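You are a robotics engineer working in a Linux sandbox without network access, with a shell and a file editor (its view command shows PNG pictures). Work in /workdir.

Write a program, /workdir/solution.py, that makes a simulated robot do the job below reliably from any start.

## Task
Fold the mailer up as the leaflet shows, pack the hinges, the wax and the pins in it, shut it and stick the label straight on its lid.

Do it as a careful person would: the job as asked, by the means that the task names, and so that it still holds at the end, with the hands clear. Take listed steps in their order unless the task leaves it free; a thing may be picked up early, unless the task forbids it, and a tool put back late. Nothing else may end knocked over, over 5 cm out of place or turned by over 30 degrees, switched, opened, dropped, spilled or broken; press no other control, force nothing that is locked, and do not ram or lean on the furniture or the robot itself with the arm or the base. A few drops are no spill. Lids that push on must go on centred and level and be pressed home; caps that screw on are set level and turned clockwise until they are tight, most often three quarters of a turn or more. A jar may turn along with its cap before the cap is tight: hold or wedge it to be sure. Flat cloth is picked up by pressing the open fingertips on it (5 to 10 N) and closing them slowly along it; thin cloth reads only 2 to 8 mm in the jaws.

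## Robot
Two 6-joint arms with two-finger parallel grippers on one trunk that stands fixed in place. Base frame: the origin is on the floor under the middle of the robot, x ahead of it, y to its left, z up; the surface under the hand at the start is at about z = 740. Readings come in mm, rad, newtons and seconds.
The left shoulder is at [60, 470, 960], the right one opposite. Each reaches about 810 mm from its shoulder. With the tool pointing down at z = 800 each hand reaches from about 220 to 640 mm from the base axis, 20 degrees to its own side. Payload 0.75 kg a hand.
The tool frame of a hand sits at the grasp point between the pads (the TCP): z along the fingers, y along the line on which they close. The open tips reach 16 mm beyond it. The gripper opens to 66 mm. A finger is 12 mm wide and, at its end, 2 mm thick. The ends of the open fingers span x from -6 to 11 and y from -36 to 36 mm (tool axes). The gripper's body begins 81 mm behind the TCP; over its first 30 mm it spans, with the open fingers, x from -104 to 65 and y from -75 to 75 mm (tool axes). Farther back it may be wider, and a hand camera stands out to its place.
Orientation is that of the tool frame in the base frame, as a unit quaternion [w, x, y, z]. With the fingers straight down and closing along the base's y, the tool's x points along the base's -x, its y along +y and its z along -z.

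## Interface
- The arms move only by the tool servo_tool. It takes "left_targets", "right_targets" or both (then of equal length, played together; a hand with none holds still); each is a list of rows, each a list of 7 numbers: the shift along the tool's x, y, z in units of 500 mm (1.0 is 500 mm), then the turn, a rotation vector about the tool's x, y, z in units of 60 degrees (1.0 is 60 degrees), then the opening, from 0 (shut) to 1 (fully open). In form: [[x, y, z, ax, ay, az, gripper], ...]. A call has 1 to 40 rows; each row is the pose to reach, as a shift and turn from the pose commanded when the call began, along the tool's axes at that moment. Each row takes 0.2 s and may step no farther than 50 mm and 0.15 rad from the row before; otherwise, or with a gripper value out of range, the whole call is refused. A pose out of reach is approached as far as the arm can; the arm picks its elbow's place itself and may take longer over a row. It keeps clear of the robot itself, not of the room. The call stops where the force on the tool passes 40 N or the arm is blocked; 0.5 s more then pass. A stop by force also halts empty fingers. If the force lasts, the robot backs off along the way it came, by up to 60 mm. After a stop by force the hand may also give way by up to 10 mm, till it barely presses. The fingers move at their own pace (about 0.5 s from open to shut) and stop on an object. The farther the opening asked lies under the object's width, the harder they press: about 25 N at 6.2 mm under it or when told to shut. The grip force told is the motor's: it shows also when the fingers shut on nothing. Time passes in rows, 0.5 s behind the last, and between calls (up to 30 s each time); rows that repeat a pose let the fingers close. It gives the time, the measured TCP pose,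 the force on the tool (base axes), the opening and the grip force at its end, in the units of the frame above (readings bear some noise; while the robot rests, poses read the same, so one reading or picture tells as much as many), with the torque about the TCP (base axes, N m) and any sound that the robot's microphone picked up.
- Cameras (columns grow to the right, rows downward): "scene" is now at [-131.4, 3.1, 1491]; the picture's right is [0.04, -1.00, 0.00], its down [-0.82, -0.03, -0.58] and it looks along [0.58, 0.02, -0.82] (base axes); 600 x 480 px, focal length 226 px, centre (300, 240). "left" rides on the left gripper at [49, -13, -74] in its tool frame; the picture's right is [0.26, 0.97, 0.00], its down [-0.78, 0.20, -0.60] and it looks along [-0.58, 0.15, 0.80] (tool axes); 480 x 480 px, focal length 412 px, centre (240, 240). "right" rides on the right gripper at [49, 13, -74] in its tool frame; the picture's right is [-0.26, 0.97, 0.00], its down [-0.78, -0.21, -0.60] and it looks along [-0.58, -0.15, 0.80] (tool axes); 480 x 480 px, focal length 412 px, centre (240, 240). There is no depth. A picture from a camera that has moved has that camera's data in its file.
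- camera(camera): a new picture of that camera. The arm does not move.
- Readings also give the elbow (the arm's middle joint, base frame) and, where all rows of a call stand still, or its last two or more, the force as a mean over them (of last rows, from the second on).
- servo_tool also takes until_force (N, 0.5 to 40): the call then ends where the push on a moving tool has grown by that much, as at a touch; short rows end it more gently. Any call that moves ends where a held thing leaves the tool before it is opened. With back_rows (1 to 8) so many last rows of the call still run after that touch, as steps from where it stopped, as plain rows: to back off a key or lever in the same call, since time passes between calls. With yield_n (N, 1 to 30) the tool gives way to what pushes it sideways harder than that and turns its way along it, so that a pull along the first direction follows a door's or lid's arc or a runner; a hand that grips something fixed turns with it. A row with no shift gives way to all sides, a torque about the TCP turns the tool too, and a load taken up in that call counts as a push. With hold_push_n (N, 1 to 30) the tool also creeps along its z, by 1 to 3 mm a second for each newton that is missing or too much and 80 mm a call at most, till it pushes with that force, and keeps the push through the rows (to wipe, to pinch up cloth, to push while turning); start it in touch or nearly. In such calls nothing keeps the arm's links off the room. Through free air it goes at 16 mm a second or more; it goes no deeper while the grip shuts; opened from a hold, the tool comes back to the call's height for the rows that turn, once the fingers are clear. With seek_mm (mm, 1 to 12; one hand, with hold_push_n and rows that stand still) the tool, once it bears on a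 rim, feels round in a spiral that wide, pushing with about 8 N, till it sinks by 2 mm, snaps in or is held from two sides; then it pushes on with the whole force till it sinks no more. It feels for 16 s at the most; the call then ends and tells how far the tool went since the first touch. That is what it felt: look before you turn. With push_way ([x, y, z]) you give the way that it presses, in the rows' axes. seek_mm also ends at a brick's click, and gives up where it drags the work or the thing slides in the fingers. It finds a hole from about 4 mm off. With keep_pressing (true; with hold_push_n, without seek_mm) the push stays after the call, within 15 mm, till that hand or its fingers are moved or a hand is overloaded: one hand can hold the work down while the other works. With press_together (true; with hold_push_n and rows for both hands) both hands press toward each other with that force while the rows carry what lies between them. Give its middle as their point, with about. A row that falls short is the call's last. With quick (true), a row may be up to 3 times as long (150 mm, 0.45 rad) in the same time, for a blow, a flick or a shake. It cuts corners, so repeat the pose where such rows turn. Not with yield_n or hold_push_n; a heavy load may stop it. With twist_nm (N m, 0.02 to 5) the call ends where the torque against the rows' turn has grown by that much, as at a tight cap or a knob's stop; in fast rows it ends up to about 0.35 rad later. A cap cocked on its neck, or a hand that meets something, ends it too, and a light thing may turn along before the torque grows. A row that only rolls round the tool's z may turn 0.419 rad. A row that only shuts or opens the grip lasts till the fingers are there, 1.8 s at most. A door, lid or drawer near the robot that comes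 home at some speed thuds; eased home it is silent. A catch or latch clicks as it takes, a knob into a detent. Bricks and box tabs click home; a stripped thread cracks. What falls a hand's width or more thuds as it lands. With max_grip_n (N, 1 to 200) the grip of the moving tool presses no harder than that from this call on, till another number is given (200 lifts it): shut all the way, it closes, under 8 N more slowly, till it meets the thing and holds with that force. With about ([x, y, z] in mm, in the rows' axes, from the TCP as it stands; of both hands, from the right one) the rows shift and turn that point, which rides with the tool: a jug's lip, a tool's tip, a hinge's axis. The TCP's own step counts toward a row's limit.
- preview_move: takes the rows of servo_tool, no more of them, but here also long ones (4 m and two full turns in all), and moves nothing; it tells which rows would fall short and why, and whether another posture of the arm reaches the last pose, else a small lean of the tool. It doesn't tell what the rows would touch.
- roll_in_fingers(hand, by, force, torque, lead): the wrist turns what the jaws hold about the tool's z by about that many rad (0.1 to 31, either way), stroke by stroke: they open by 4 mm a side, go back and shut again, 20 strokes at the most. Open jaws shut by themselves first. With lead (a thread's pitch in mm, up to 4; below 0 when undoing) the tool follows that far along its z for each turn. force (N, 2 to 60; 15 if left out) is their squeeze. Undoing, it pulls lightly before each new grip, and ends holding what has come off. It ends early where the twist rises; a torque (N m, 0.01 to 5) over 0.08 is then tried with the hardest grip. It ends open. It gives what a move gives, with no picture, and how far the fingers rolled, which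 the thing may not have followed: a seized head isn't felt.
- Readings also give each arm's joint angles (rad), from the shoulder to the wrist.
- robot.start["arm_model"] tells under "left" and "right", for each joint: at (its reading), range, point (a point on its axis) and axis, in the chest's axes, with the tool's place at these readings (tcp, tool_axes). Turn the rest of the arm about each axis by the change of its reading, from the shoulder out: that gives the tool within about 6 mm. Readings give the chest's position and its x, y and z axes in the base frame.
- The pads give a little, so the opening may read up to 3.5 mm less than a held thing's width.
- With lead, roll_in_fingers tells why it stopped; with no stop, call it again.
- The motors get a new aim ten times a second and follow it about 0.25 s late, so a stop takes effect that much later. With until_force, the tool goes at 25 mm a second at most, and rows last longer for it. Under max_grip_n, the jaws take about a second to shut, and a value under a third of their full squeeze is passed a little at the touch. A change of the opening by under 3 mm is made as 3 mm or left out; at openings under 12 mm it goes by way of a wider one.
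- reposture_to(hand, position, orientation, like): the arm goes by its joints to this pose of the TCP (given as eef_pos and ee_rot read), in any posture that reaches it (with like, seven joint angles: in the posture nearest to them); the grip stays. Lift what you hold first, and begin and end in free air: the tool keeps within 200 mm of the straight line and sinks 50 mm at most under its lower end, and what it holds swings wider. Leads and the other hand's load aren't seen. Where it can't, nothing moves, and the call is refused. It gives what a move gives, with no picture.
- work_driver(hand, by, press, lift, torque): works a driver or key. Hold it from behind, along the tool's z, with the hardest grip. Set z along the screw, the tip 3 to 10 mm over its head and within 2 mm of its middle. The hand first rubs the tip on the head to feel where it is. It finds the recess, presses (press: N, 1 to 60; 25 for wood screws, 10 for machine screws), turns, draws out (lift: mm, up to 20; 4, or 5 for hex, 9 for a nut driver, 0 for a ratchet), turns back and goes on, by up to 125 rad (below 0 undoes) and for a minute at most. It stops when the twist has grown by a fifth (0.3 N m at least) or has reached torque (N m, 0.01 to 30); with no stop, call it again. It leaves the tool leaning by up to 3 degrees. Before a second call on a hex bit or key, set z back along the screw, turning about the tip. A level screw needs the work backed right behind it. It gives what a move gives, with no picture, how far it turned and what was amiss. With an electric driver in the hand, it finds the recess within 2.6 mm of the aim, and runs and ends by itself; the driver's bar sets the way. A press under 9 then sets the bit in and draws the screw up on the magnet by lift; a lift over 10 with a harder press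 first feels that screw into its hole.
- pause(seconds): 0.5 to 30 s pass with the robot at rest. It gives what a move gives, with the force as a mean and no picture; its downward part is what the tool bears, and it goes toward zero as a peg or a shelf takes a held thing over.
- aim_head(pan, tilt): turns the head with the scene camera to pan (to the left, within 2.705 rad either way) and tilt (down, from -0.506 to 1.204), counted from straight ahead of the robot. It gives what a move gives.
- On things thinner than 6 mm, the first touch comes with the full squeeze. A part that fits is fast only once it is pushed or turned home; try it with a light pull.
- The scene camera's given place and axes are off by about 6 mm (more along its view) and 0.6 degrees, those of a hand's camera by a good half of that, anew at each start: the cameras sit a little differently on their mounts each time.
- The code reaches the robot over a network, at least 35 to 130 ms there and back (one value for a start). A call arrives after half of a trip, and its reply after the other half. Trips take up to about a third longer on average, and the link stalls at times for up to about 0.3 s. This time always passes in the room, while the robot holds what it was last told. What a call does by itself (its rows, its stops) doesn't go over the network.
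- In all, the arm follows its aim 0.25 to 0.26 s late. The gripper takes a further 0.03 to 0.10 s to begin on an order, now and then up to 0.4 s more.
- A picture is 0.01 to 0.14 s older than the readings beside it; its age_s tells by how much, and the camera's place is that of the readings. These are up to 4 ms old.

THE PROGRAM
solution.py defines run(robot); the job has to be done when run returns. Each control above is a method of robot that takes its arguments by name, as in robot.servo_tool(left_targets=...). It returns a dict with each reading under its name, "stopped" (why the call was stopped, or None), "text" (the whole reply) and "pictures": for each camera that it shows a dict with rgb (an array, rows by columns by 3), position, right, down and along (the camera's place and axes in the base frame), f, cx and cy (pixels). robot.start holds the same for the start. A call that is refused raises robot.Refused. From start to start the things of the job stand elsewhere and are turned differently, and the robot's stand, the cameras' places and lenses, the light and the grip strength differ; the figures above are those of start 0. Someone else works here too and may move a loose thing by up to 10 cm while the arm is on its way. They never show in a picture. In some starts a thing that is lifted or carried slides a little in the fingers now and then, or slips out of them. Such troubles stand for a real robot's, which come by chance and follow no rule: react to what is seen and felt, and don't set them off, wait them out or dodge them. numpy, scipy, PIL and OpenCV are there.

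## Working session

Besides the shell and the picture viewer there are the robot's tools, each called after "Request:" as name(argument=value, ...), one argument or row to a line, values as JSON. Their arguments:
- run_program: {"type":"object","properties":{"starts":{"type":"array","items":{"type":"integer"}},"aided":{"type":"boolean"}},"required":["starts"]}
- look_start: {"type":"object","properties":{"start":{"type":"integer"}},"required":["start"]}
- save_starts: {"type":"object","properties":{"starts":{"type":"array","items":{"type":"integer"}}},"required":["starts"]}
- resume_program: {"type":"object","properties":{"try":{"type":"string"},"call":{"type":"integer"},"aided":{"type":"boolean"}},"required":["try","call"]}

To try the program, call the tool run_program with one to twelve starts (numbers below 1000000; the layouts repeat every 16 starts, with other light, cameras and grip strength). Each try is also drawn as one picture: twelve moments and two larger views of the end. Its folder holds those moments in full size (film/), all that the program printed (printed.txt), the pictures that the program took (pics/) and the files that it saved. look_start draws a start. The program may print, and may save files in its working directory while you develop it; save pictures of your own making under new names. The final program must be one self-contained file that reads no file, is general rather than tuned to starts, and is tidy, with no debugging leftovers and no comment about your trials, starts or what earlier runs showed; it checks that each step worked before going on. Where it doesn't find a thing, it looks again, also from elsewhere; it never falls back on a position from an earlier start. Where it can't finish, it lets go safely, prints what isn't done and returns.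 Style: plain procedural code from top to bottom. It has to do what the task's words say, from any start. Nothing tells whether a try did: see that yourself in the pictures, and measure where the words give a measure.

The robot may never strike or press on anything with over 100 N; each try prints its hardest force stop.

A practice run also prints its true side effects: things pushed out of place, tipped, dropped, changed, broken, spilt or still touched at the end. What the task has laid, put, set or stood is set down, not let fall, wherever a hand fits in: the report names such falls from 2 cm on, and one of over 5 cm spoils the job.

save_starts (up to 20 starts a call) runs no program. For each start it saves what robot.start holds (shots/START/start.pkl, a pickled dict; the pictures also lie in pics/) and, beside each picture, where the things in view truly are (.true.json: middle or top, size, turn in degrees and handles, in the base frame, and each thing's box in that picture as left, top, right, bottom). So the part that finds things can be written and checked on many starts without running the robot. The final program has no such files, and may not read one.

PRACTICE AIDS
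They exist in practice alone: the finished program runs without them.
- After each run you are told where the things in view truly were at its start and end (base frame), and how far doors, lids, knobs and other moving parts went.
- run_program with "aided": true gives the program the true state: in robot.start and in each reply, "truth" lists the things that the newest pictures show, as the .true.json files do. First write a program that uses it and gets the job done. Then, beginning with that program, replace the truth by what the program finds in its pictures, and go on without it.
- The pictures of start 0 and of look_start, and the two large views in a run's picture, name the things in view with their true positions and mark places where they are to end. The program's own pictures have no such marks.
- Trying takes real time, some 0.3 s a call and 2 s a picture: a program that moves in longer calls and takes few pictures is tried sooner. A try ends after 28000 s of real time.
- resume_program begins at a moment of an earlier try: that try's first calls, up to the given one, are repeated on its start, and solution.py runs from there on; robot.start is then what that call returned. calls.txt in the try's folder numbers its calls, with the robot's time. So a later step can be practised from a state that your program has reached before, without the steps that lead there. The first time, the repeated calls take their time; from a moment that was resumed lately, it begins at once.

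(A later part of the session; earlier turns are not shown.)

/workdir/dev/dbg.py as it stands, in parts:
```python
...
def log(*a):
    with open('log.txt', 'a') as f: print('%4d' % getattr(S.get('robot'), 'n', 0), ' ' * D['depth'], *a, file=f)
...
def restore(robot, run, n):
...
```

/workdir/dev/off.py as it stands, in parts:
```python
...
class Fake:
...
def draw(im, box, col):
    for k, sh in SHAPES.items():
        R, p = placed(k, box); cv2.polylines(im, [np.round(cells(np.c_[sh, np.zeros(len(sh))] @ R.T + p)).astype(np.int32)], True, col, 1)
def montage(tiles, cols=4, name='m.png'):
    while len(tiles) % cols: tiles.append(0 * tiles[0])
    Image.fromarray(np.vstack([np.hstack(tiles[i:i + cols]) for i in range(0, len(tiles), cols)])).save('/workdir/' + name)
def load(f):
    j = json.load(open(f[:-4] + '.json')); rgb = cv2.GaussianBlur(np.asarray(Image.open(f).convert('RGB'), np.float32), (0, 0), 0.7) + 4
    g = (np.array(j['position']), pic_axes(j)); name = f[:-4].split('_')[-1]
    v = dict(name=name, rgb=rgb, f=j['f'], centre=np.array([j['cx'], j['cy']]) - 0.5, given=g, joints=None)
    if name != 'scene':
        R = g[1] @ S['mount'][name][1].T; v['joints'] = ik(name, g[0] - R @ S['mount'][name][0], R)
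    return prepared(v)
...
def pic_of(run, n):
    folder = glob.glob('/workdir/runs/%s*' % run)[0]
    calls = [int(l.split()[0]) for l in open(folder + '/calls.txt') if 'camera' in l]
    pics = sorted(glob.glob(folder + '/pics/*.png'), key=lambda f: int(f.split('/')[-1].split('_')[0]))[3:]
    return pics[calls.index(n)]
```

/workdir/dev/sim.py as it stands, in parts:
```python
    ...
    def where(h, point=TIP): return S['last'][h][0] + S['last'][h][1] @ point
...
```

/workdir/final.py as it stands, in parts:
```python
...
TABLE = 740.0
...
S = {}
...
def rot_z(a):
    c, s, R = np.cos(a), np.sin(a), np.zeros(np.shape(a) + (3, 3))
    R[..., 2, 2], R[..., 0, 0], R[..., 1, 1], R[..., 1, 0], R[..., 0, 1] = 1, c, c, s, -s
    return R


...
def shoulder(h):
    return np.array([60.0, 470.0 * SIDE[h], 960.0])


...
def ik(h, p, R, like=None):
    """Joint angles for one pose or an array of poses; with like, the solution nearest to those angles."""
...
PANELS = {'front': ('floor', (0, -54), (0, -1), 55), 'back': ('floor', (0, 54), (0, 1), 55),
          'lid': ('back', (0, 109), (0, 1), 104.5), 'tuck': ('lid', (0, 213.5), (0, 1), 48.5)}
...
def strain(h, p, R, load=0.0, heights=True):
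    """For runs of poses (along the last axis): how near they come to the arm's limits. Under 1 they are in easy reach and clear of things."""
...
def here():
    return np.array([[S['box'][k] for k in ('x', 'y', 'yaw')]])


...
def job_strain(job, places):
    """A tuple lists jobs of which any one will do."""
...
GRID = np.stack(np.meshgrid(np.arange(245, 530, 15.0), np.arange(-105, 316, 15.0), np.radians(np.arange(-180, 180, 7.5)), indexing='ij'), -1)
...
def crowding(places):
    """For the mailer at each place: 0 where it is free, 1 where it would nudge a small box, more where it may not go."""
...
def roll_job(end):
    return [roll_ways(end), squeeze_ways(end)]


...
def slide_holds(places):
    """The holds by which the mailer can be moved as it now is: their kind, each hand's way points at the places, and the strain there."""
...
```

View /workdir/runs/117_start37/film.png

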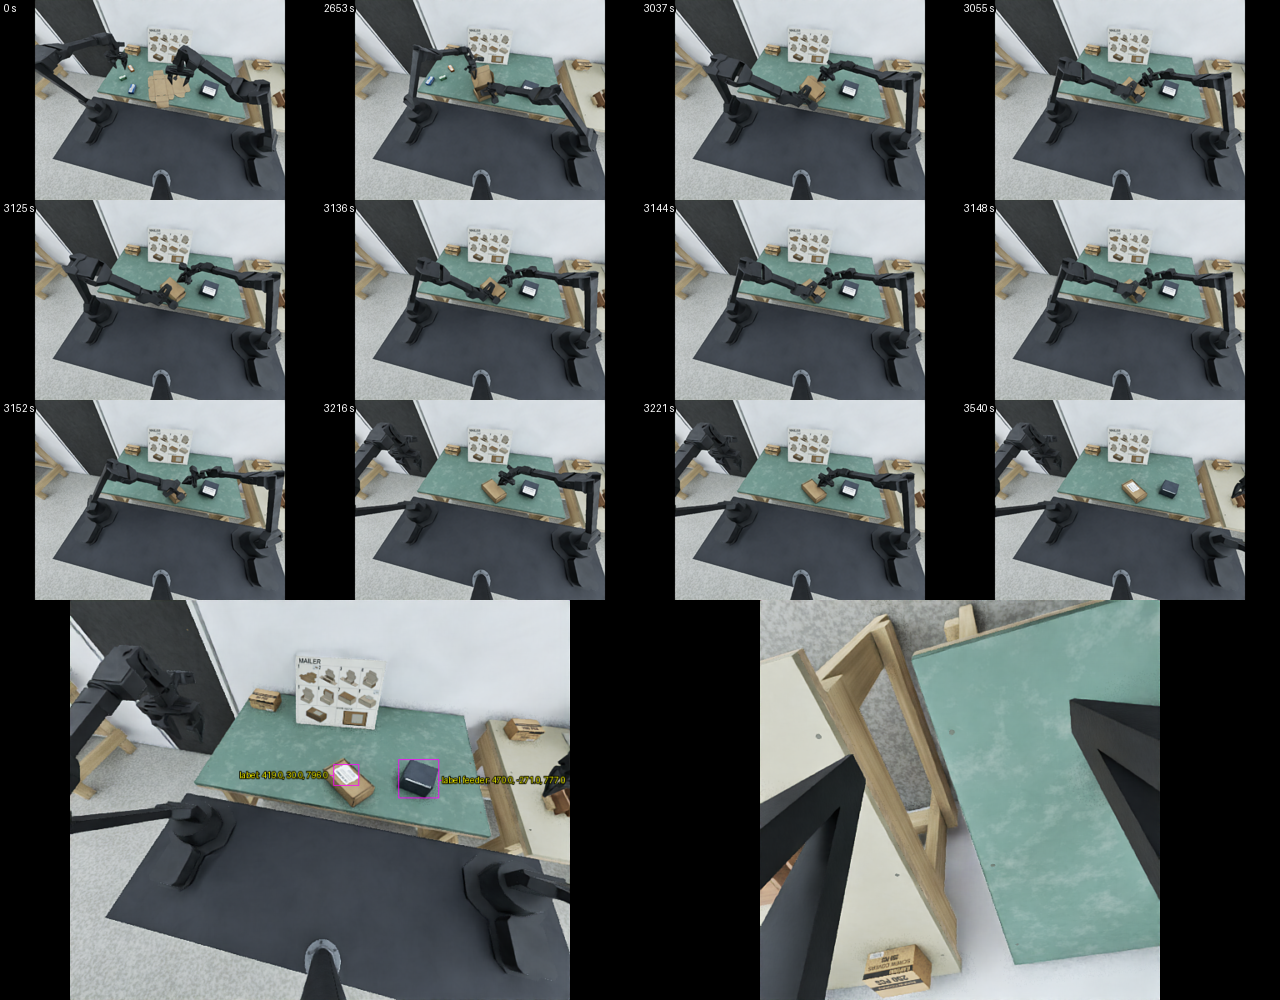

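```bash
cd /workdir; python dev/sm.py '117_start4[013]' FOLD_BACK 99999 route,X | grep -v "out of reach" | cut -c1-420
```

```text
== 117_start40 
244 FOLD_BACK back 
244 PINCH_UP tuck pinch w 56.5 g 8.9 [ 3. -2. 24.] z 0.8 seen l [ 3.8 -5.3 -0.1] 3 (450 -38 34) tu22 route 7 [470. 30. -7.5] plr7/7>470,30,-8 seen l [ 5.9 -5.4 -0.5] 3 (463 35 -5) | tuck+6 Sl1N[-1 -1 -1] (462 33 -5) ba94 li11 tu28 Sl13N[3 2 -2] (463 29 -6) ba146 li-33 be--25 be+-25 seen l [ 4.9 -5.4 -0.3] 3 (463 28 -6) ba82 li-29 be--12 be+-12 
352 FOLD_FRONT front 
352 PINCH_UP front route 17 [455. 225. -97.5] jl14/17>410,225,-98 seen l [ 8. -6.2 -0.2] 3 (401 227 -97) route 4 [455. 225. -97.5] fl4/4>455,225,-98 seen l [ 6.1 -7.1 -0. ] 3 (454 235 -99) ba77 pinch w 58.0 g 7.0 [ 4. -1. 29.] z 1.2 seen l [ 6.5 -7.3 -0.8] 3 (459 233 -99) fr8 | w++6 route 45 [ 455. 0. -165.] fl6/45>410,300,-98 seen l [ 7. -6. -0.8] 3 (413 308 -100) route 42 [ 455. 0. -165.] X plan_slide no hand can s
447 BACK_OUT 
447 END (413 308 -100) front:8 b
== 117_start41 
135 FOLD_BACK back 
135 PINCH_UP tuck pinch w 57.4 g 8.2 [ 5. -6. 20.] z 1.8 seen l [-6.6 -0.5 0. ] 3 (417 105 42) tu22 route 9 [365. 60. 0.] plr5/9>410,75,8 seen l [-6.1 0.2 -0.1] 3 (417 82 10) | tuck+6 route 5 [365. 60. 0.] plr2/5>410,75,0 seen l [-5.7 0.2 -0.6] 3 (412 76 0) | tuck+5 w++8 route 3 [365. 60. 0.] fl3/3>365,60,0 seen l [-6.7 1. -0.1] 3 (366 52 -2) | tuck+5 Sl1N[-1 -2 -2] (365 51 -2) ba97 li9 tu26 Sl15N[3 3 -3] (366 49 -2)
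289 FOLD_FRONT front 
289 PINCH_UP front pinch w 61.2 g 8.9 [-0. 6. 28.] z 1.0 seen l [-6.4 -0.8 -0.7] 3 (365 47 -3) 
315 PINCH_UP front pinch w 56.9 g 5.7 [-0. 4. 26.] z 0.9 seen l [-6.3 0. -0.1] 3 (365 50 -5) 
341 PINCH_UP front pinch w 62.9 g 8.6 [ 2. -0. 27.] z 1.2 seen l [-6.9 0.5 -0.4] 3 (366 51 -5) X fold_front a flap would not lift off the table 
366 BACK_OUT 
368 END (366 51 -5) back:83 lid:
== 117_start43 
157 FOLD_BACK back 
157 PINCH_UP tuck pinch w 55.8 g 9.3 [ 3. -5. 24.] z 1.4 seen l [-2.4 -1.6 -0.2] 3 (353 12 5) tu21 | tuck+6 route 4 [365. 60. 0.] plr4/4>365,60,0 seen l [-1.1 -1.9 0. ] 3 (368 70 0) | tuck+8 w++7 Sl2N[-1 2 -2] (368 68 0) ba96 li10 tu25 Sl12N[1 1 -4] (369 65 0) ba152 li-40 tu17 be--47 be+-47 seen l [-2.6 -1. -0.3] 3 (369 64 0) ba86 li-31 tu17 be--24 be+-24 
255 FOLD_FRONT front 
255 PINCH_UP front pinch w 60.2 g 8.7 [-1. 4. 29.] z 0.8 seen l [-2.4 -1. -0.8] 3 (369 66 0) 
282 PINCH_UP front pinch w 58.8 g 8.9 [ 1. 2. 30.] z 0.8 seen l [-1.8 -1.4 -0.5] 3 (368 69 -1) 
308 PINCH_UP front pinch w 61.5 g 8.0 [ 0. -0. 29.] z 1.1 seen l [-2.9 -2.1 0.2] 3 (368 73 -2) X fold_front a flap would not lift off the table 
331 BACK_OUT 
333 END (368 73 -2) back:84 lid:
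```

```bash
cd /workdir; python - <<'E'
import glob,re
for r in sorted(glob.glob('runs/117_*')):
    L=open(r+'/log.txt').read().split('\n'); out=[]
    for i,l in enumerate(L):
        if 'PINCH_UP' in l: flaps=l.split('PINCH_UP')[1].split('t=')[0].strip(); pose=None
        if ' by ' in l: by=l.split()[2][0]+l.split()[3]
        if 'pinch w' in l:
            s=next(x for x in L[i:] if 'seen' in x.lower())
            pose=re.search(r'\((\S+ \S+ \S+?)\)',s)[1]
            if "['front']" in flaps: a=re.search(r'front[:?](-?\d+)',s); k='F'
            elif 'tuck' in flaps: a=re.search(r'tuck[:?](-?\d+)',s); k='T'
            else: a=re.search(r'(i-[:?]-?\d+.*?i\+[:?]-?\d+|i[-+][:?]-?\d+)',s); k='I'
            a = a and a[1]
            if k=='I' and a: a=' '.join(re.findall(r'i[-+][:?]-?\d+',s))
            out.append('%s%s %s @%s w%s g%s F%s -> %s'%(k,l.split()[0],by,pose,l.split()[3],l.split()[5],re.search(r'\[.*\]',l)[0].replace('.',''),a))
    print(r[-2:],' | '.join(out))
E
```

```text
32 
33 T191 l0.68 @383 -16 7 w54.6 g8.7 F[ 4 -6 21] -> 21 | F258 r0.79 @384 -22 6 w59.3 g8.7 F[ 1  4 22] -> 7 | F283 r0.78 @385 -19 5 w58.2 g9.7 F[ 3  7 24] -> 22 | I383 l0.74 @326 -4 -89 w59.8 g8.9 F[ 5 -7 22] -> i-:16 | I410 r0.78 @330 -2 -91 w57.7 g10.3 F[ 2  6 20] -> i-?16 i+:16
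34 T210 l0.73 @387 -36 3 w58.1 g9.3 F[ 4 -7 19] -> 22 | F276 r0.73 @389 -41 2 w58.0 g8.8 F[ 2  6 22] -> 5 | F299 r0.71 @390 -38 0 w57.8 g8.6 F[ 5  8 20] -> 20 | I421 r0.49 @389 16 -106 w56.4 g9.1 F[ 5  7 23] -> i+:19 | I467 l0.37 @463 43 -60 w59.6 g9.4 F[ 5 -5 23] -> i-:18 i+?19
35 T208 l0.40 @398 3 27 w57.8 g8.3 F[ 4 -3 28] -> 22 | F312 l0.28 @351 90 -157 w56.6 g3.8 F[ 3 -5 23] -> None | F336 l0.33 @353 86 -157 w56.2 g4.0 F[ 2 -3 18] -> 18 | I422 l0.27 @440 49 142 w56.9 g10.2 F[ 4 -4 23] -> i+:18 | I468 r0.38 @383 21 61 w56.2 g10.4 F[ 4  8 20] -> i-:18 i+?18
36 T199 l0.49 @398 3 20 w55.4 g8.1 F[ 3 -7 20] -> 21 | F301 l0.35 @368 75 -165 w58.1 g11.1 F[ 3 -7 19] -> 7 | I382 l0.34 @429 33 142 w58.6 g8.3 F[ 4 -5 21] -> i+:19 | I425 r0.40 @430 -12 47 w58.6 g8.0 F[ 6  8 21] -> i-:20 i+?19
37 T217 l0.47 @438 -10 38 w57.5 g8.2 F[ 4 -4 22] -> 23 | F360 l0.42 @405 89 -164 w57.8 g8.2 F[ 3 -4 21] -> 5 | F385 l0.43 @406 88 -163 w59.7 g8.6 F[ 4 -6 21] -> 22 | I475 r0.48 @394 21 -106 w59.1 g8.5 F[ 4  6 23] -> i+:18 | I523 l0.39 @421 18 -66 w57.2 g7.7 F[ 5 -6 20] -> i-:19 i+?18
38 T276 l0.60 @382 50 22 w56.6 g9.7 F[ 4 -2 24] -> 22 | F388 l0.36 @371 79 -164 w60.5 g8.1 F[ 2 -6 23] -> 20 | I477 l0.36 @445 31 142 w60.1 g9.2 F[ 6 -6 23] -> i+:18 | I521 r0.33 @398 2 53 w62.0 g10.4 F[ 5  7 19] -> i-:17 i+?18
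39 T252 l0.35 @424 -22 30 w57.1 g8.5 F[ 5 -6 20] -> 23 | F351 l0.35 @367 68 -165 w56.8 g7.2 F[ 3 -7 23] -> 6 | F378 l0.39 @369 64 -164 w57.4 g8.3 F[ 2 -7 24] -> 20 | I466 r0.47 @384 13 -107 w57.4 g8.5 F[ 3  6 18] -> i+:19 | I514 l0.33 @396 -5 -67 w59.4 g8.2 F[ 4 -5 19] -> i-:18 i+?18
40 T262 l0.60 @450 -38 34 w56.5 g8.9 F[ 3 -2 24] -> 22 | F413 l0.33 @459 233 -99 w58.0 g7.0 F[ 4 -1 29] -> 8
41 T152 l0.81 @417 105 42 w57.4 g8.2 F[ 5 -6 20] -> 22 | F305 l0.83 @365 47 -3 w61.2 g8.9 F[-0  6 28] -> None | F331 l0.85 @365 50 -5 w56.9 g5.7 F[-0  4 26] -> None | F356 l0.88 @366 51 -5 w62.9 g8.6 F[ 2 -0 27] -> None
42 T174 l0.44 @414 -20 36 w57.4 g8.0 F[ 6 -7 23] -> 22
43 T171 l0.70 @353 12 5 w55.8 g9.3 F[ 3 -5 24] -> 21 | F272 l0.80 @369 66 0 w60.2 g8.7 F[-1  4 29] -> None | F298 l0.82 @368 69 -1 w58.8 g8.9 F[ 1  2 30] -> None | F321 l0.84 @368 73 -2 w61.5 g8.0 F[ 0 -0 29] -> None
```

```bash
cd /workdir; cat dev/off.py; python dev/sm.py '117_start3[68]' ROLL_SIDE 99999 route,X | grep -v "out of reach" | cut -c1-600
```

```text
import pickle, sys, time, json, glob
exec(open('/workdir/solution.py').read())
from PIL import Image
class Fake:
    Refused = KeyboardInterrupt
    def __init__(s, n): s.start = pickle.load(open(f'/workdir/shots/{n}/start.pkl', 'rb')); s.pics = s.start['pictures']
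    def camera(s, camera): return dict(s.start, pictures=s.pics)
def true_things(n): return {t['name']: t for c in ('left', 'right', 'scene') for t in json.load(open(f'/workdir/shots/{n}/pics/000_{c}.true.json'))['things']}
def fake_heights(n):
    begin(Fake(n)); T = S['T'] = true_things(n); m = T['mailer']
    S['box'] = dict({k: 0.0 for k in PANELS}, x=m['centre'][0], y=m['centre'][1], yaw=np.radians(m['yaw']))
    view = look('scene'); map_things(view); H = np.zeros(MAP_X.shape, np.float32)
    def put(c, size, yaw, h):
        P = np.array([(a * size[0] / 2, b * size[1] / 2, 0) for a, b in ((1, 1), (1, -1), (-1, -1), (-1, 1))]) @ rot_z(np.radians(yaw)).T + [c[0], c[1], 0]
        cv2.fillPoly(H, [np.round(cells(P)).astype(np.int32)], h)
    table, card = table_and_card(view)
    for k in ('hinges', 'wax', 'pins'): put(T[k]['centre'], T[k]['size'], T[k]['yaw'], T[k]['size'][2])
    L = T['label']; d = rot_z(np.radians(L['yaw']))[:, 1]
    put(L['centre'] + 48 * d, (120, 118), L['yaw'], 76); put(L['centre'], (90, 70), L['yaw'], 76)
    white = cv2.morphologyEx(((from_above(view, view['light']) > 140) & ~table & ~card & (MAP_X > 560) & (H == 0) & (np.abs(MAP_Y - 100) < 420)).astype(np.uint8), cv2.MORPH_OPEN, np.ones((3, 3)))
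    k, lab, st, _ = cv2.connectedComponentsWithStats(white)
    for i in range(1, k):
        if st[i, 4] > 600:
            hull = cv2.convexHull(np.argwhere(lab == i)[:, ::-1].astype(np.int32)); cv2.fillPoly(H, [hull], 300)
            x0 = MAP_X[lab == i].min()
            if x0 < 800: H[(MAP_X > x0 + 10) & (MAP_Y > -50) & (MAP_Y < 300)] = 300
    S['heights'] = cv2.dilate(H, disk(2))
    return view
def draw(im, box, col):
    for k, sh in SHAPES.items():
        R, p = placed(k, box); cv2.polylines(im, [np.round(cells(np.c_[sh, np.zeros(len(sh))] @ R.T + p)).astype(np.int32)], True, col, 1)
def montage(tiles, cols=4, name='m.png'):
    while len(tiles) % cols: tiles.append(0 * tiles[0])
    Image.fromarray(np.vstack([np.hstack(tiles[i:i + cols]) for i in range(0, len(tiles), cols)])).save('/workdir/' + name)
def load(f):
    j = json.load(open(f[:-4] + '.json')); rgb = cv2.GaussianBlur(np.asarray(Image.open(f).convert('RGB'), np.float32), (0, 0), 0.7) + 4
    g = (np.array(j['position']), pic_axes(j)); name = f[:-4].split('_')[-1]
    v = dict(name=name, rgb=rgb, f=j['f'], centre=np.array([j['cx'], j['cy']]) - 0.5, given=g, joints=None)
    if name != 'scene':
        R = g[1] @ S['mount'][name][1].T; v['joints'] = ik(name, g[0] - R @ S['mount'][name][0], R)
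    return prepared(v)
def overlay(v, box, col=(255, 0, 0), im=None):
    im = np.ascontiguousarray(v['rgb'].clip(0, 255).astype(np.uint8)) if im is None else im
    for k, sh in SHAPES.items():
        R, p = placed(k, box); cv2.polylines(im, [np.round(project(v, np.c_[sh, np.zeros(len(sh))] @ R.T + p).clip(-3000, 3000) * 16).astype(np.int32)], True, col, 1, cv2.LINE_AA, 4)
    return im
class NoRobot: start = None; Refused = KeyboardInterrupt
def log(*a): print(*a)

def pic_of(run, n):
    folder = glob.glob('/workdir/runs/%s*' % run)[0]
    calls = [int(l.split()[0]) for l in open(folder + '/calls.txt') if 'camera' in l]
    pics = sorted(glob.glob(folder + '/pics/*.png'), key=lambda f: int(f.split('/')[-1].split('_')[0]))[3:]
    return pics[calls.index(n)]
== 117_start36 
652 ROLL_SIDE -, + route 11 [395. 195. 82.5] jl11/11>395,195,82 seen l [-1.3 -2.5 -1. ] 3 (398 196 83) | i+-6 
670 SQUARE_UP front, back seen l [-1.7 -0.9 -0.2] 3 (397 196 82) fr85 ba83 | t-+20 i--21 Sr6N[-2 1 -5] (399 201 83) o-83 t-67 i-37 ! None ['heard: click, click'] seen l [-1.7 -2.2 -0.4] 3 (398 197 81) ba88 i-93 
757 ROLL_SIDE + X route there is no free place on the table for the next step X roll_side there is no free place on the table for the next step 
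760 BACK_OUT 
760 END (398 197 81) front:88 ba
== 117_start38 
732 ROLL_SIDE -, + route 23 [410. 210. 82.5] jl23/23>410,210,82 seen l [-5.1 -3.8 -0.5] 3 (416 213 83) fr86 li-36 | t++11 i+-16 route 1 [410. 210. 82.5] jl2/2>410,210,82 seen l [-5.8 -3.6 0.5] 3 (414 211 82) | t++9 i+-11 
775 SQUARE_UP back seen l [-5.6 -4.5 -0.3] 3 (409 213 82) ba84 | t++9 i+-12 Sr7N[1 2 0] (410 217 82) be-89 o-87 t-42 i-41 ! None ['heard: click, click'] seen l [-4.8 -4.1 0.1] 3 (408 214 80) ba88 i-93 | t++6 i+-14 
859 ROLL_SIDE + X route there is no free place on the table for the next step X roll_side there is no free place on the table for the next step 
861 BACK_OUT 
861 END (408 214 80) front:88 ba
```

```bash
cd /workdir; cat > dev/k2.py <<'E'
import sys
exec(open('/workdir/dev/off.py').read())
np.set_printoptions(precision=2, suppress=True)
def state_at(run, n):
    folder = glob.glob('/workdir/runs/%s*' % run)[0]
    restore(NoRobot, run, max(k for k in (int(f.split('_')[-1][:-4]) for f in glob.glob(folder + '/mark_*.pkl')) if k <= n))
    S['robot'] = Fake(0)
def holds_here():
    return [(k[0], ''.join(h[0] for h in hs), round(float(s[0]), 2)) for k, hs, s in slide_holds(here()) if s[0] < 1.3]
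if __name__ == '__main__':
  tiles = []
  for run, n in (('117_start32', 190), ('117_start42', 187), ('117_start40', 447), ('117_start36', 760), ('117_start38', 861)):
    state_at(run, n); print(run, here(), {k: round(v) for k, v in S['box'].items() if abs(v) > 2 and k in PANELS}); print('  ', holds_here())
    im = np.dstack([S['heights'].clip(0, 100) * 2.5, S['bulk'].clip(0, 100) * 2.5, S['table'] * 120]).astype(np.uint8).copy(); draw(im, S['box'], (255, 255, 255)); tiles.append(im[::-1, ::-1])
    if run[-2:] in ('36', '38'): print('  roll', job_strain(roll_job('+'), GRID[::1, ::2, ::2].reshape(-1, 3)).min())
  montage(tiles, 3)
E
python dev/k2.py
```

```text
117_start32 [[396.8   42.54  -0.04]] {'lid': -2, 'front ear+': 2, 'back ear+': 3, 'inner+': -3}
   [('p', 'lr', 0.88), ('p', 'lr', 0.85), ('p', 'lr', 0.85), ('f', 'l', 0.69), ('f', 'r', 1.26), ('f', 'l', 0.7), ('f', 'r', 1.22), ('f', 'l', 0.66), ('f', 'r', 1.3), ('f', 'l', 0.73), ('f', 'r', 1.25)]
117_start42 [[411.42 -21.52   0.63]] {'tuck': 25, 'inner-': 2}
   [('p', 'lr', 1.1), ('p', 'lr', 0.95), ('f', 'r', 0.82), ('f', 'r', 1.13), ('f', 'r', 0.84), ('f', 'r', 0.84)]
117_start40 [[420.04 301.96  -1.76]] {'front': 10, 'back': 75, 'lid': -30, 'tuck': 23, 'back ear-': -10, 'inner-': -3, 'back ear+': -11, 'inner+': -2}
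   [('f', 'l', 1.02)]
117_start36 [[396.32 194.76   1.41]] {'front': 88, 'back': 88, 'lid': -33, 'tuck': 20, 'front ear-': 90, 'back ear-': 90, 'outer-': 90, 'top-': 90, 'inner-': 90, 'front ear+': 87, 'back ear+': 89, 'outer+': 2, 'inner+': 15}
   [('f', 'l', 0.0), ('j', 'l', 0.15), ('j', 'l', 0.17), ('j', 'l', 0.76), ('j', 'l', 0.78), ('j', 'l', 0.0), ('j', 'l', 0.0), ('j', 'l', 0.0), ('j', 'l', 0.0), ('j', 'l', 0.3), ('j', 'l', 0.33), ('j', 'l', 0.0), ('j', 'l', 0.0), ('j', 'l', 0.0), ('j', 'l', 0.31), ('j', 'l', 0.0), ('j', 'l', 0.75), ('j', 'l', 0.37), ('j', 'l', 0.37)]
  roll 0.6668347693860451
117_start38 [[403.25 209.92   1.4 ]] {'front': 89, 'back': 88, 'lid': -36, 'tuck': 24, 'front ear-': 90, 'back ear-': 90, 'outer-': 90, 'top-': 90, 'inner-': 90, 'front ear+': 88, 'back ear+': 88, 'outer+': 3, 'top+': 7, 'inner+': 4}
   [('f', 'l', 0.0), ('j', 'l', 0.1), ('j', 'l', 0.12), ('j', 'l', 0.67), ('j', 'l', 0.7), ('j', 'l', 0.0), ('j', 'l', 0.0), ('j', 'l', 0.0), ('j', 'l', 0.0), ('j', 'l', 0.25), ('j', 'l', 0.27), ('j', 'l', 0.0), ('j', 'l', 0.0), ('j', 'l', 0.0), ('j', 'l', 0.47), ('j', 'l', 0.0), ('j', 'l', 0.96), ('j', 'l', 0.4), ('j', 'l', 0.4)]
  roll 0.6956666921799021
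```

View /workdir/m.png

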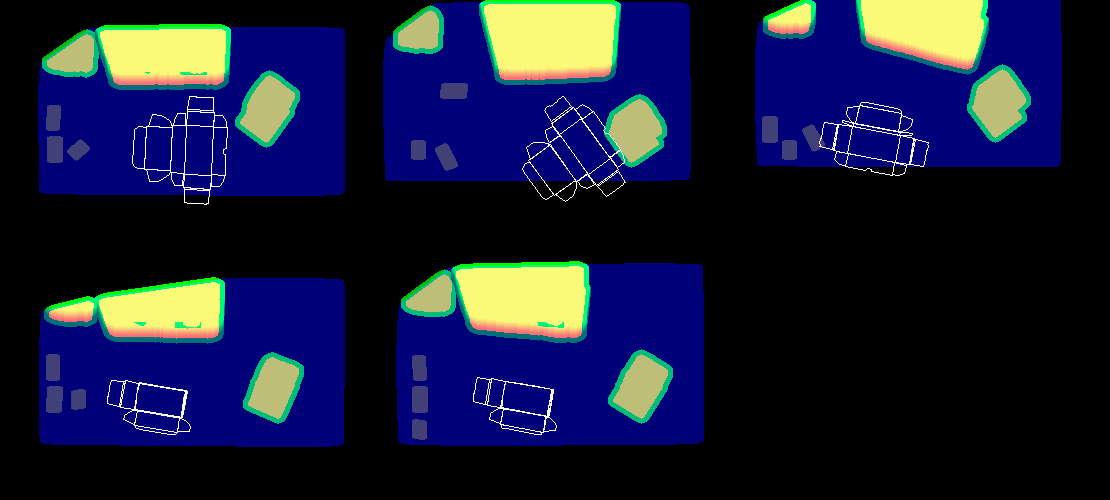

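```bash
cd /workdir; cat > dev/k3.py <<'E'
exec(open('/workdir/dev/k2.py').read().split("if __name__")[0])
def feasible(job, name):
    P = GRID.reshape(-1, 3); c = np.concatenate([crowding(r.reshape(-1, 3)) for r in GRID]); s = job_strain(job, P)
    bulk = S['bulk']; S['bulk'] = 0 * bulk; s0 = job_strain(job, P); S['bulk'] = bulk
    print(name)
    for lo in range(-180, 180, 30):
        m = (np.degrees(P[:, 2]) >= lo - 0.1) & (np.degrees(P[:, 2]) < lo + 29.9); out = []
        for tag, v in (('free', s0), ('bulk', s), ('crowd', np.where(c < 100, s, 9))):
            k = np.flatnonzero(m)[v[m].argmin()]
            if v[k] < 1.1: out.append('%s %.2f n%d (%.0f %.0f %.0f)' % (tag, v[k], (v[m] < 0.93).sum(), *(P[k] * [1, 1, 57.3])))
        if out: print('  ', lo, *out)
if __name__ == '__main__':
    state_at('117_start36', 760); feasible(roll_job('+'), 'roll+')
E
python dev/k3.py
```

```text
roll+
   -90 free 0.83 n10 (380 45 -75)
   -60 free 1.01 n0 (365 30 -60)
   30 free 0.97 n0 (305 0 45) bulk 0.97 n0 (305 0 45)
   60 free 0.60 n83 (395 -105 83) bulk 0.77 n23 (320 -45 83) crowd 1.05 n0 (365 -30 60)
   90 free 0.54 n74 (380 -105 90) bulk 0.67 n9 (305 -45 90)
```

```bash
cd /workdir; cat dev/why.py | head -30; cat > dev/k4.py <<'E'
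exec(open('/workdir/dev/k3.py').read().split("if __name__ == '__main__':\n    state_at")[0])
def terms(h, way, place):
    M, o = rot_z(np.radians(place[2])), np.array([place[0], place[1], TABLE + 1.5])
    p = np.array([o + M @ w[0] for w in way]); R = np.array([M @ w[1] for w in way]); q = ik(h, p, R) - S['cal'][h][:6]; wrist = p - 200 * R[..., 2] - shoulder(h)
    over = dict(reach=(np.hypot(wrist[..., 0], wrist[..., 1]) - 500) / (80 + 0.25 * np.minimum(wrist[..., 2] + 15, 0)), far=(np.linalg.norm(wrist, axis=-1) - 530) / 60, elbow=(q[..., 2] - 2.3) / 0.5, q3=(np.abs(q[..., 3]) - 1.5) / 1.2, q4hi=(q[..., 4] - 1.6) / 0.45, q4lo=(0.8 - q[..., 4]) / 0.55, q5=(np.abs(q[..., 5]) - 2.2) / 0.65)
    return ' '.join('%s%.2f@%d' % (k, v.max(), v.argmax()) for k, v in over.items() if v.max() > 0.5) + ' =%.2f' % strain(h, p, R)
if __name__ == '__main__':
  state_at('117_start36', 760); job = roll_job('+')
  for place in ((380, 180, -90), (400, 130, -90), (400, 130, -75), (400, 130, -105)):
    print(place, [terms('right', w, place) for w in job[0]], [terms('left', w, place) for w in job[1]])
  for place in ((380, -105, 90), (380, -45, 90), (380, 0, 90)):
    print(place, [terms('left', w, place) for w in job[0]], [terms('right', w, place) for w in job[1]])
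E
python dev/k4.py; python -c "
import pickle; s=pickle.load(open('/workdir/shots/0/start.pkl','rb')); print([j['range'] for j in s['arm_model']['left']['joints']] if 'joints' in s['arm_model']['left'] else s['arm_model']['left'].keys())"
```

```text
def why(h, way, place):
    pts = room(way, dict(S['box'], x=place[0], y=place[1], yaw=np.radians(place[2])))
    p, R = np.array([x[0] for x in pts]), np.array([x[1] for x in pts])
    q = ik(h, p, R) - S['cal'][h][:6]; wrist = p - 200 * R[..., 2] - shoulder(h)
    over = np.array([(np.hypot(wrist[..., 0], wrist[..., 1]) - 500) / (80 + 0.25 * np.minimum(wrist[..., 2] + 15, 0)), (np.linalg.norm(wrist, axis=-1) - 530) / 60,
            (q[..., 2] - 2.3) / 0.5, (np.abs(q[..., 3]) - 1.5) / 1.2, (q[..., 4] - 1.6) / 0.45, (0.8 - q[..., 4]) / 0.55, (np.abs(q[..., 5]) - 2.2) / 0.65])
    names = ['radius', 'dist', 'elbow', 'q4', 'q5hi', 'q5lo', 'q6']
    return '%.2f ' % strain(h, p, R) + ' '.join('%s@%d=%.2f' % (n, o.argmax(), o.max()) for n, o in zip(names, over) if o.max() > 0.6) + ' q6 %d..%d' % tuple(np.degrees([q[:, 5].min(), q[:, 5].max()]))
(380, 180, -90) ['q4lo0.64@0 q51.43@0 =9.00', 'q4lo0.63@0 =9.00'] ['q4lo0.54@9 q51.37@0 =9.00']
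(400, 130, -90) ['q4lo0.58@1 q51.39@1 =9.00', 'q4lo0.56@1 =9.00'] ['q51.47@3 =9.00']
(400, 130, -75) ['reach0.82@4 far0.55@4 q51.40@4 =9.00', 'reach0.87@4 far0.61@4 =9.00'] ['q4lo0.79@9 q51.49@1 =1.49']
(400, 130, -105) ['q30.56@18 q4lo1.10@1 q51.35@1 =9.00', 'q30.55@18 q4lo1.08@1 =9.00'] ['q51.54@0 =9.00']
(380, -105, 90) ['q4lo0.54@4 =0.54', 'q4lo0.56@4 q51.11@1 =1.11'] [' =9.00']
(380, -45, 90) [' =0.48', 'q50.75@1 =0.75'] ['reach1.06@8 far0.91@8 =9.00']
(380, 0, 90) [' =0.41', 'q50.52@1 =0.52'] ['reach1.52@8 far1.52@8 =1.52']
dict_keys(['at', 'range', 'point', 'axis', 'slides', 'tcp', 'tool_axes'])
```

```bash
cd /workdir; python dev/sm.py '117_start3[4579]' FOLD_TUCK 99999 by,X,grip | grep -v "out of reach" | sed 's/np.float64//g; s/array//g' | cut -c1-1100
```

```text
== 117_start34 
1172 FOLD_TUCK tuck jl16/17>380,15,68 grip l 2.7 16.8 seen r [-5.3 1. 0.6] 2 (388 14 68) by right 0.51 grip r 2.1 19.2 Sr3N[0 2 0] (387 13 68) li-40 tu109 Sr2N[-1 -3 2] (392 11 67) li18 tu57 seen l [-4. 0.6 -0.6] 2 (395 11 68) li4 tu59 
1246 TUCK_IN lid by right 0.58 Sr2N[1 -2 1] (394 11 68) li47 tu69 Sl5N[0 0 0] (394 8 66) li87 tu93 seen l [-4.5 -0.5 0.4] 2 (394 8 66) li87 tu93 
1319 PRESS_LID by right 0.44 Sr5N[-2 -3 -1] (396 10 67) li91 tu88 seen l [-4.9 -0.7 -0.5] 2 (396 10 67) li91 tu88 
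1340 STICK_LABEL label [ 490.1 -281.3 -54.5] (([-2.9, 2.7]), (0.5)) 8 peel (-135, 90, -35) (0.79, 28, 110) grip r 0.0 32.5 label off [-4.6 15.4 0. ] 8.7 ('label', ([13.9, 9.3, 91. ]), 5, 33) label off [-0.2 -2.6 0. ] 0.9 ('label', ([20.4, -3.1, 65. ]), 1, 6) label off [ 1.7 -1.1 0. ] -0.0 ('label', ([21.7, -0.8, 65. ]), 0, 5) label off [ 1.5 -2.1 0. ] 0.8 ('label', ([21.7, -1.2, 56. ]), 1, 3) 
1424 BACK_OUT 
1434 END (440 -44 66) front:89 ba
== 117_start35 
1167 FOLD_TUCK tuck by left 0.80 grip l 2.0 22.5 Sl2N[0 3 1] (348 57 -51) tu106 Sl2N[1 -1 0] (344 54 -52) li19 tu54 seen l [ 1.8 -3.7 -0.8] 2 (342 53 -51) li4 tu55 
1210 TUCK_IN lid by right 0.84 Sr5N[1 0 2] (342 53 -51) li45 tu69 Sl3N[1 0 2] (342 51 -52) li87 tu92 seen l [ 0.1 -4.5 -0.6] 2 (342 51 -52) li87 tu92 | tuck+5 w-+5 
1276 PRESS_LID by left 0.00 Sl3N[-2 -1 -2] (342 51 -52) li91 seen l [ 2.6 -4. -0.7] 2 (342 51 -52) li91 | tuck+5 w-+7 
1296 STICK_LABEL label [ 378.6 -282.1 -61.1] (([-0.4, -3.1]), (-0.1)) 8 peel (-30, -90, 35) (0.8400000000000001, 28, 110) grip r 0.1 22.1 label off [-0.3 9.7 0. ] -6.1 ('label', ([21.3, 6.2, 96. ]), -4, 30) label off [1.1 3.7 0. ] -1.6 ('label', ([20.3, 3.2, 69. ]), -1, 16) ! row 1 (right hand): the arm was blocked (hand on something outside) [] X move row 1 (right hand): the arm was blocked (hand on something outside) 
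1322 BACK_OUT snap share 0.203125 X find_label the label cannot be found on its feeder X stick_label the label cannot be found on its feeder 
1351 BACK_OUT 
1354 END (342 51 -52) front:89 ba
== 117_start37 
1178 FOLD_TUCK tuck jr15/15>380,30,52 grip r 2.7 14.5 seen l [-8.8 -2.6 0.3] 2 (393 33 52) by right 0.44 grip r 1.9 27.7 Sr3N[1 1 -1] (393 34 53) li-39 tu108 Sr2N[0 -3 0] (393 31 53) li19 tu55 seen l [-7. -3.8 0.4] 2 (398 31 53) li4 tu60 
1249 TUCK_IN lid by right 0.42 Sr0N[-1 -1 0] (398 31 53) li48 tu66 Sl5N[-2 1 0] (401 28 52) li87 tu93 seen l [-7.6 -3.8 0.2] 3 (401 28 52) li66 tu103 | w++8 
1314 TUCK_IN lid by right 0.22 Sr2N[-1 1 -2] (401 28 52) Sl5N[-1 -1 1] (401 20 47) li86 tu93 seen l [-7.7 -3.2 0.3] 2 (401 20 47) li87 tu93 | tuck-8 w++7 
1387 PRESS_LID by right 0.27 Sr2N[1 -1 0] (401 20 47) li91 tu89 seen l [-8.2 -4.3 0.1] 2 (401 20 47) li91 tu89 | w++7 
1413 STICK_LABEL label [ 414.4 -259.9 -105.6] (([-9.6, -1.9]), (0.4)) 6 peel (-120, 90, 35) (0.74, 28, 110) grip r 0.0 28.3 label off [1.5 5. 0. ] -1.2 ('label', ([ 21.7, 3. , 100. ]), 1, 17) label off [0. 0.8 0. ] -0.7 ('label', ([19.5, 1. , 64. ]), -1, 6) label off [ 1.3 -0.3 0. ] 0.0 ('label', ([20.1, -1.2, 66. ]), 1, 8) label off [ 1.8 -4.1 0. ] -2.7 ('label', ([22.1, -4.3, 56. ]), -3, 3) 
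1532 BACK_OUT 
1537 END (402 16 49) front:89 bac
== 117_start39 
1144 FOLD_TUCK tuck by left 0.71 grip l 2.0 27.9 Sl3N[-1 0 -3] (344 56 -53) li-41 tu110 Sl2N[0 -3 1] (343 54 -53) fr90 li17 tu57 seen l [ 0.1 1.9 -0.3] 2 (342 53 -52) fr90 li4 tu57 
1186 TUCK_IN lid by right 0.82 Sr2N[0 0 1] (342 53 -52) li46 tu70 Sl4N[0 -2 2] (339 52 -53) li86 tu93 seen l [-0.3 2.3 -0.3] 2 (339 52 -52) li86 tu93 | tuck+6 w-+5 
1250 PRESS_LID by left 0.00 Sl1N[0 -1 -1] (339 51 -52) li91 tu88 seen l [ 2.2 2.9 -0.4] 2 (339 51 -52) li91 tu88 | tuck-6 
1317 PRESS_LABEL by left 0.59 ! row 15 (right hand): the arm was blocked (hand on the other arm) [] X press_label row 15 (right hand): the arm was blocked (hand on the other arm) X stick_label row 15 (right hand): the arm was blocked (hand on the other arm) 
1319 BACK_OUT 
1330 END (340 53 -52) front:89 ba
```

```bash
cd /workdir; for s in 34 35 37 39; do echo == $s; sed -n '/STICK_LABEL/,$p' runs/117_start$s/log.txt | grep -v "out of reach" | sed 's/np.float64//g; s/array//g; s/ (the readings.*//' | cut -c1-150 | tail -n +4 | head -16; done; cat dev/mont.py; awk '$1>=1312 && $1<=1322' runs/117_start35/calls.txt | cut -c1-150
```

```text
== 34
1353    grip r 0.0 32.5
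1365   label off [-4.6 15.4  0. ] 8.7 ('label', ([13.9,  9.3, 91. ]), 5, 33)
1370   label off [-0.2 -2.6  0. ] 0.9 ('label', ([20.4, -3.1, 65. ]), 1, 6)
1375   label off [ 1.7 -1.1  0. ] -0.0 ('label', ([21.7, -0.8, 65. ]), 0, 5)
1387   label off [ 1.5 -2.1  0. ] 0.8 ('label', ([21.7, -1.2, 56. ]), 1, 3)
1387   PRESS_LABEL t=3780
1387    by left 0.64
1424    X move stopped in row 7 (left hand): the force on the tool passed its limit at 40 N
1424    X press_label stopped in row 7 (left hand): the force on the tool passed its limit at 40 N
1424   X stick_label stopped in row 7 (left hand): the force on the tool passed its limit at 40 N
1424  BACK_OUT t=3890
1434  END t=3930 (440 -44 66) front:89 back:91 lid:91 tuck:88 i-:94 w-?94 i+:93 w+:93 ('label', ([21.4, -1.4, 56. ]), 1, 3)
== 35
1305    grip r 0.1 22.1
1316   label off [-0.3  9.7  0. ] -6.1 ('label', ([21.3,  6.2, 96. ]), -4, 30)
1321   label off [1.1 3.7 0. ] -1.6 ('label', ([20.3,  3.2, 69. ]), -1, 16)
1322   ! stopped in row 1 (right hand): the arm was blocked (hand on something outside); the commanded pose is now the measured one []
1322   X move stopped in row 1 (right hand): the arm was blocked (hand on something outside); the commanded pose is now the measured one
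1322   BACK_OUT t=3358
1336   snap share 0.203125
1351    X find_label the label cannot be found on its feeder
1351   X stick_label the label cannot be found on its feeder
1351  BACK_OUT t=3480
1354  END t=3493 (342 51 -52) front:89 back?91 lid:91 tuck:89 i-?94 w-?93 i+:86 w+:92 ('label', ([ 382.6, -422.3,  278. ]), 53, 90)
== 37
1426    grip r 0.0 28.3
1436   label off [1.5 5.  0. ] -1.2 ('label', ([ 21.7,   3. , 100. ]), 1, 17)
1441   label off [0.  0.8 0. ] -0.7 ('label', ([19.5,  1. , 64. ]), -1, 6)
1446   label off [ 1.3 -0.3  0. ] 0.0 ('label', ([20.1, -1.2, 66. ]), 1, 8)
1458   label off [ 1.8 -4.1  0. ] -2.7 ('label', ([22.1, -4.3, 56. ]), -3, 3)
1458   PRESS_LABEL t=3811
1458    by left 0.53
1532  BACK_OUT t=4164
1537  END t=4172 (402 16 49) front:89 back:91 lid:91 tuck:88 i-:98 w-:93 i+:92 w+:91 ('label', ([21.4, -3.8, 56. ]), -3, 3)
== 39
1286    grip r 0.0 27.8
1296   label off [3.7 7.8 0. ] -4.7 ('label', ([26.3,  6.1, 99. ]), -3, 30)
1301   label off [0.5 2.4 0. ] -1.7 ('label', ([20.9,  4. , 68. ]), -1, 16)
1306   label off [0.  1.8 0. ] 0.0 ('label', ([20.4,  1.8, 68. ]), 1, 16)
1317   label off [-0.4 -3.1  0. ] -0.7 ('label', ([20.2, -1.8, 56. ]), 0, 3)
1317   PRESS_LABEL t=3495
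1317    by left 0.59
1319    ! stopped in row 15 (right hand): the arm was blocked (hand on the other arm); the commanded pose is now the measured one []
1319    X press_label stopped in row 15 (right hand): the arm was blocked (hand on the other arm); the commanded pose is now the measured one
1319   X stick_label stopped in row 15 (right hand): the arm was blocked (hand on the other arm); the commanded pose is now the measured one
1319  BACK_OUT t=3507
1330  END t=3527 (340 53 -52) front:89 back:91 lid:91 tuck:88 i-:92 w-?94 i+:90 w+:92 ('label', ([20.2, -1.8, 56. ]), 0, 3)
import sys
from PIL import Image, ImageDraw
import glob, os
# mont.py out cols scale flip files...
out=sys.argv[1]; cols=int(sys.argv[2]); sc=float(sys.argv[3]); flip=int(sys.argv[4]); fs=sys.argv[5:]
ims=[Image.open(f).convert('RGB') for f in fs]
ims=[im.rotate(180) if flip and 'scene' not in f else im for im,f in zip(ims,fs)]
ims=[im.resize((int(im.width*sc),int(im.height*sc)),Image.LANCZOS) for im in ims]
w=max(i.width for i in ims); h=max(i.height for i in ims)
W=Image.new('RGB',(w*cols,h*((len(ims)+cols-1)//cols)))
for i,im in enumerate(ims):
    d=ImageDraw.Draw(im); d.rectangle((0,0,90,12),fill=(0,0,0)); d.text((2,1),os.path.basename(fs[i])[:-4],fill=(255,255,0))
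    W.paste(im,((i%cols)*w,(i//cols)*h))
W.save(out)
1312 2942.2 s servo_tool
1313 2950.8 s servo_tool
1314 2951.6 s servo_tool
1315 2951.6 s camera
1316 2951.7 s camera
1317 2954.8 s servo_tool
1318 2955.5 s servo_tool
1319 2956.3 s servo_tool
1320 2957.1 s servo_tool
1321 2957.1 s camera
1322 2958.1 s servo_tool
```

```bash
cd /workdir; python - <<'E'
exec(open('/workdir/dev/off.py').read())
import os
fs=[pic_of('117_start35',1316),pic_of('117_start35',1321),pic_of('117_start39',1306),pic_of('117_start39',1317),pic_of('117_start37',1446),pic_of('117_start37',1458),pic_of('117_start34',1375),pic_of('117_start34',1387)]
os.system('python dev/mont.py m.png 4 0.75 0 '+' '.join(fs))
E
```

```text
(no output)
```

View /workdir/m.png

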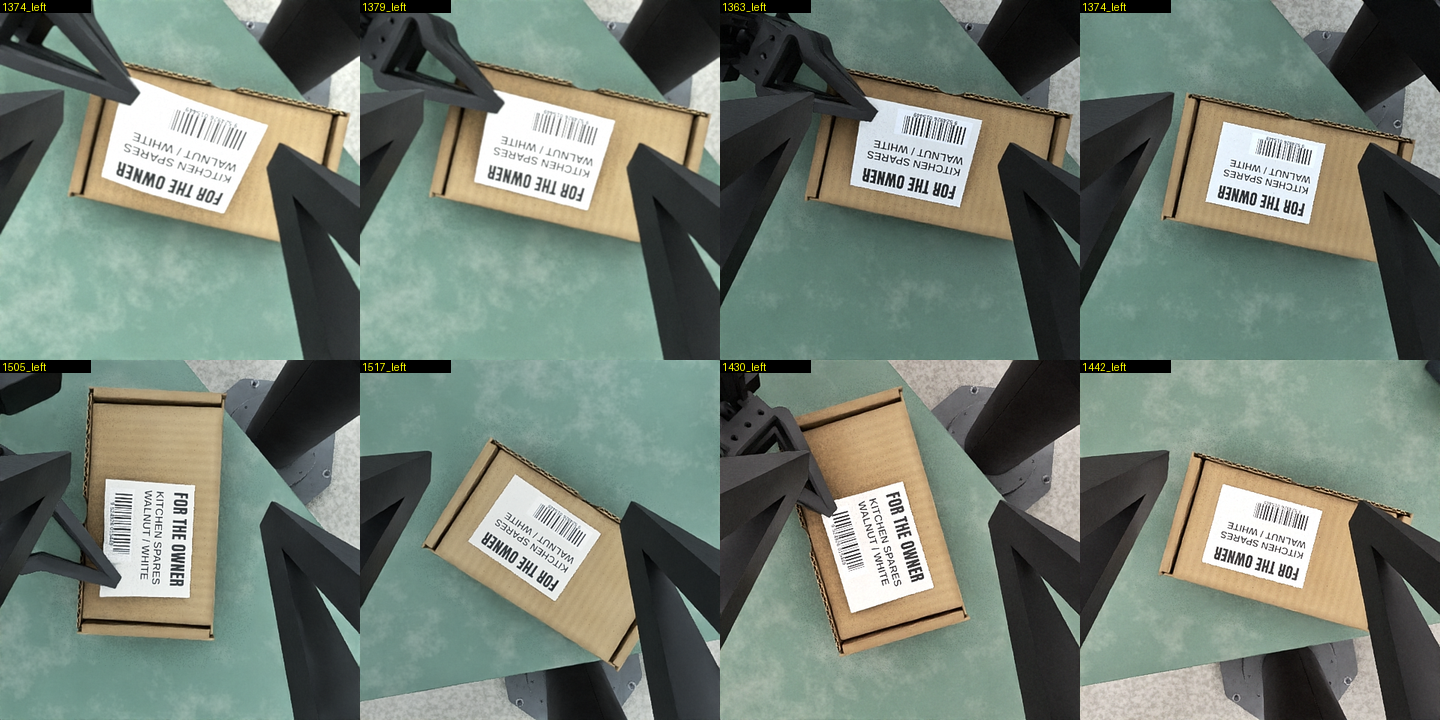

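```bash
cd /workdir; python dev/sm.py '117_start33' ROLL_SIDE 99999 X | grep -v "out of reach" | cut -c1-560; echo; python dev/sm.py '117_start3[4579]' ROLL_SIDE FOLD_WING X | grep -v "out of reach" | sed 's/seen . \[[^]]*\] . //g' | cut -c1-330
```

```text
== 117_start33 
595 ROLL_SIDE -, + jl10/10>395,165,90 seen l [-5.1 -0.9 0.4] 3 (398 164 89) li-34 
611 SQUARE_UP front, back seen l [-4.6 -0.3 0.4] 3 (398 164 89) fr85 ba83 Sr3N[-2 -3 -1] (398 168 90) o-58 t-9 i-106 seen l [-4.8 0.2 0.5] 3 (420 243 88) fr80 ba76 o-20 i-64 | o-+17 i--44 
798 ROLL_SIDE -, + Sr4N[-1 1 1] (420 243 88) o-54 i-108 seen l [-5.6 0.1 0.5] 3 (458 317 85) fr85 | t-+12 i--10 
966 ROLL_SIDE -, + jl10/10>440,180,90 seen l [-3.7 1.3 0.5] 3 (443 180 89) | t-+9 i--7 i+-5 Sr4N[-1 2 0] (443 180 89) be-97 o-55 i-108 seen l [-4.7 0.2 -0.2] 3 (461 260 90) fr80 | t-+10 i--8 
1148 ROLL_SIDE -, + jl6/6>425,180,90 seen l [-4.6 -0.1 -0.3] 3 (429 180 90) fr85 | t-+11 i--7 i+-8 Sr4N[-1 2 1] (428 180 90) be-95 o-52 i-108 seen l [-4.3 0.6 0.6] 3 (460 260 87) fe-80 | t-+20 i--17 
1340 BACK_OUT 
1341 END (460 260 87) front:84 ba

== 117_start34 
682 ROLL_SIDE -, + jl10/10>395,150,90 (403 151 90) | i+-6 jl2/2>395,165,90 (401 168 90) fr84 
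721 SQUARE_UP back (400 168 89) ba83 Sr5N[-1 0 -3] (399 171 90) o-84 t-71 i-34 ! None ['heard: click, click'] (396 172 89) fr88 ba88 i-93 | i+-7 
812 ROLL_SIDE + jl19/19>380,-105,82 (389 -107 83) Sl5N[1 -2 0] (388 -109 82) fe+89 o+84 t+58 i+32 ! None ['heard: click, click'] (382 -110 83) i+93
== 117_start35 
673 ROLL_SIDE -, + jl21/21>425,180,82 (423 188 83) fr85 | t++6 i+-12 
689 SQUARE_UP back (419 190 82) ba82 | i--9 t++10 i+-21 Sr4N[-2 -3 -3] (420 193 83) be-88 o-84 t-62 i-34 ! None ['heard: click, click'] (420 193 81) ba88 i-94 | t++10 i+-14 
781 ROLL_SIDE + jl16/16>350,-45,82 (348 -39 83) Sl3N[2 2 -2] (348 -40 83) o+88 t+67 i+29 ! None ['heard: click, click'] (344 -42 84) fr89 i+86
== 117_start37 
716 ROLL_SIDE -, + jl12/12>380,195,90 (387 198 90) 
737 SQUARE_UP front, back (386 198 90) fr87 ba84 | i--6 Sr7N[2 2 -2] (385 202 90) o-88 t-54 i-44 ! None ['heard: click, click'] (383 201 89) ba88 i-98 
825 ROLL_SIDE + jl17/17>335,-45,90 (345 -43 90) Sl5N[1 -3 0] (343 -47 90) o+86 t+59 i+29 ! None ['heard: click, click'] (340 -43 91) i+92
== 117_start39 
709 ROLL_SIDE -, + jl12/12>410,165,90 (427 164 90) li-34 tu16 | i+-7 
727 SQUARE_UP front, back (426 164 90) fr86 ba82 fe+76 be+79 Sr4N[-3 -3 -2] (427 167 91) o-80 t-65 i-33 ! None ['heard: click, click'] (425 168 90) ba88 i-92 
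817 ROLL_SIDE + jl17/17>350,-75,82 (354 -76 82) Sl3N[2 0 -2] (354 -78 82) fe+89 be+90 o+85 t+59 i+36 ! None ['heard: click, click'] (351 -79 83) i+90
```

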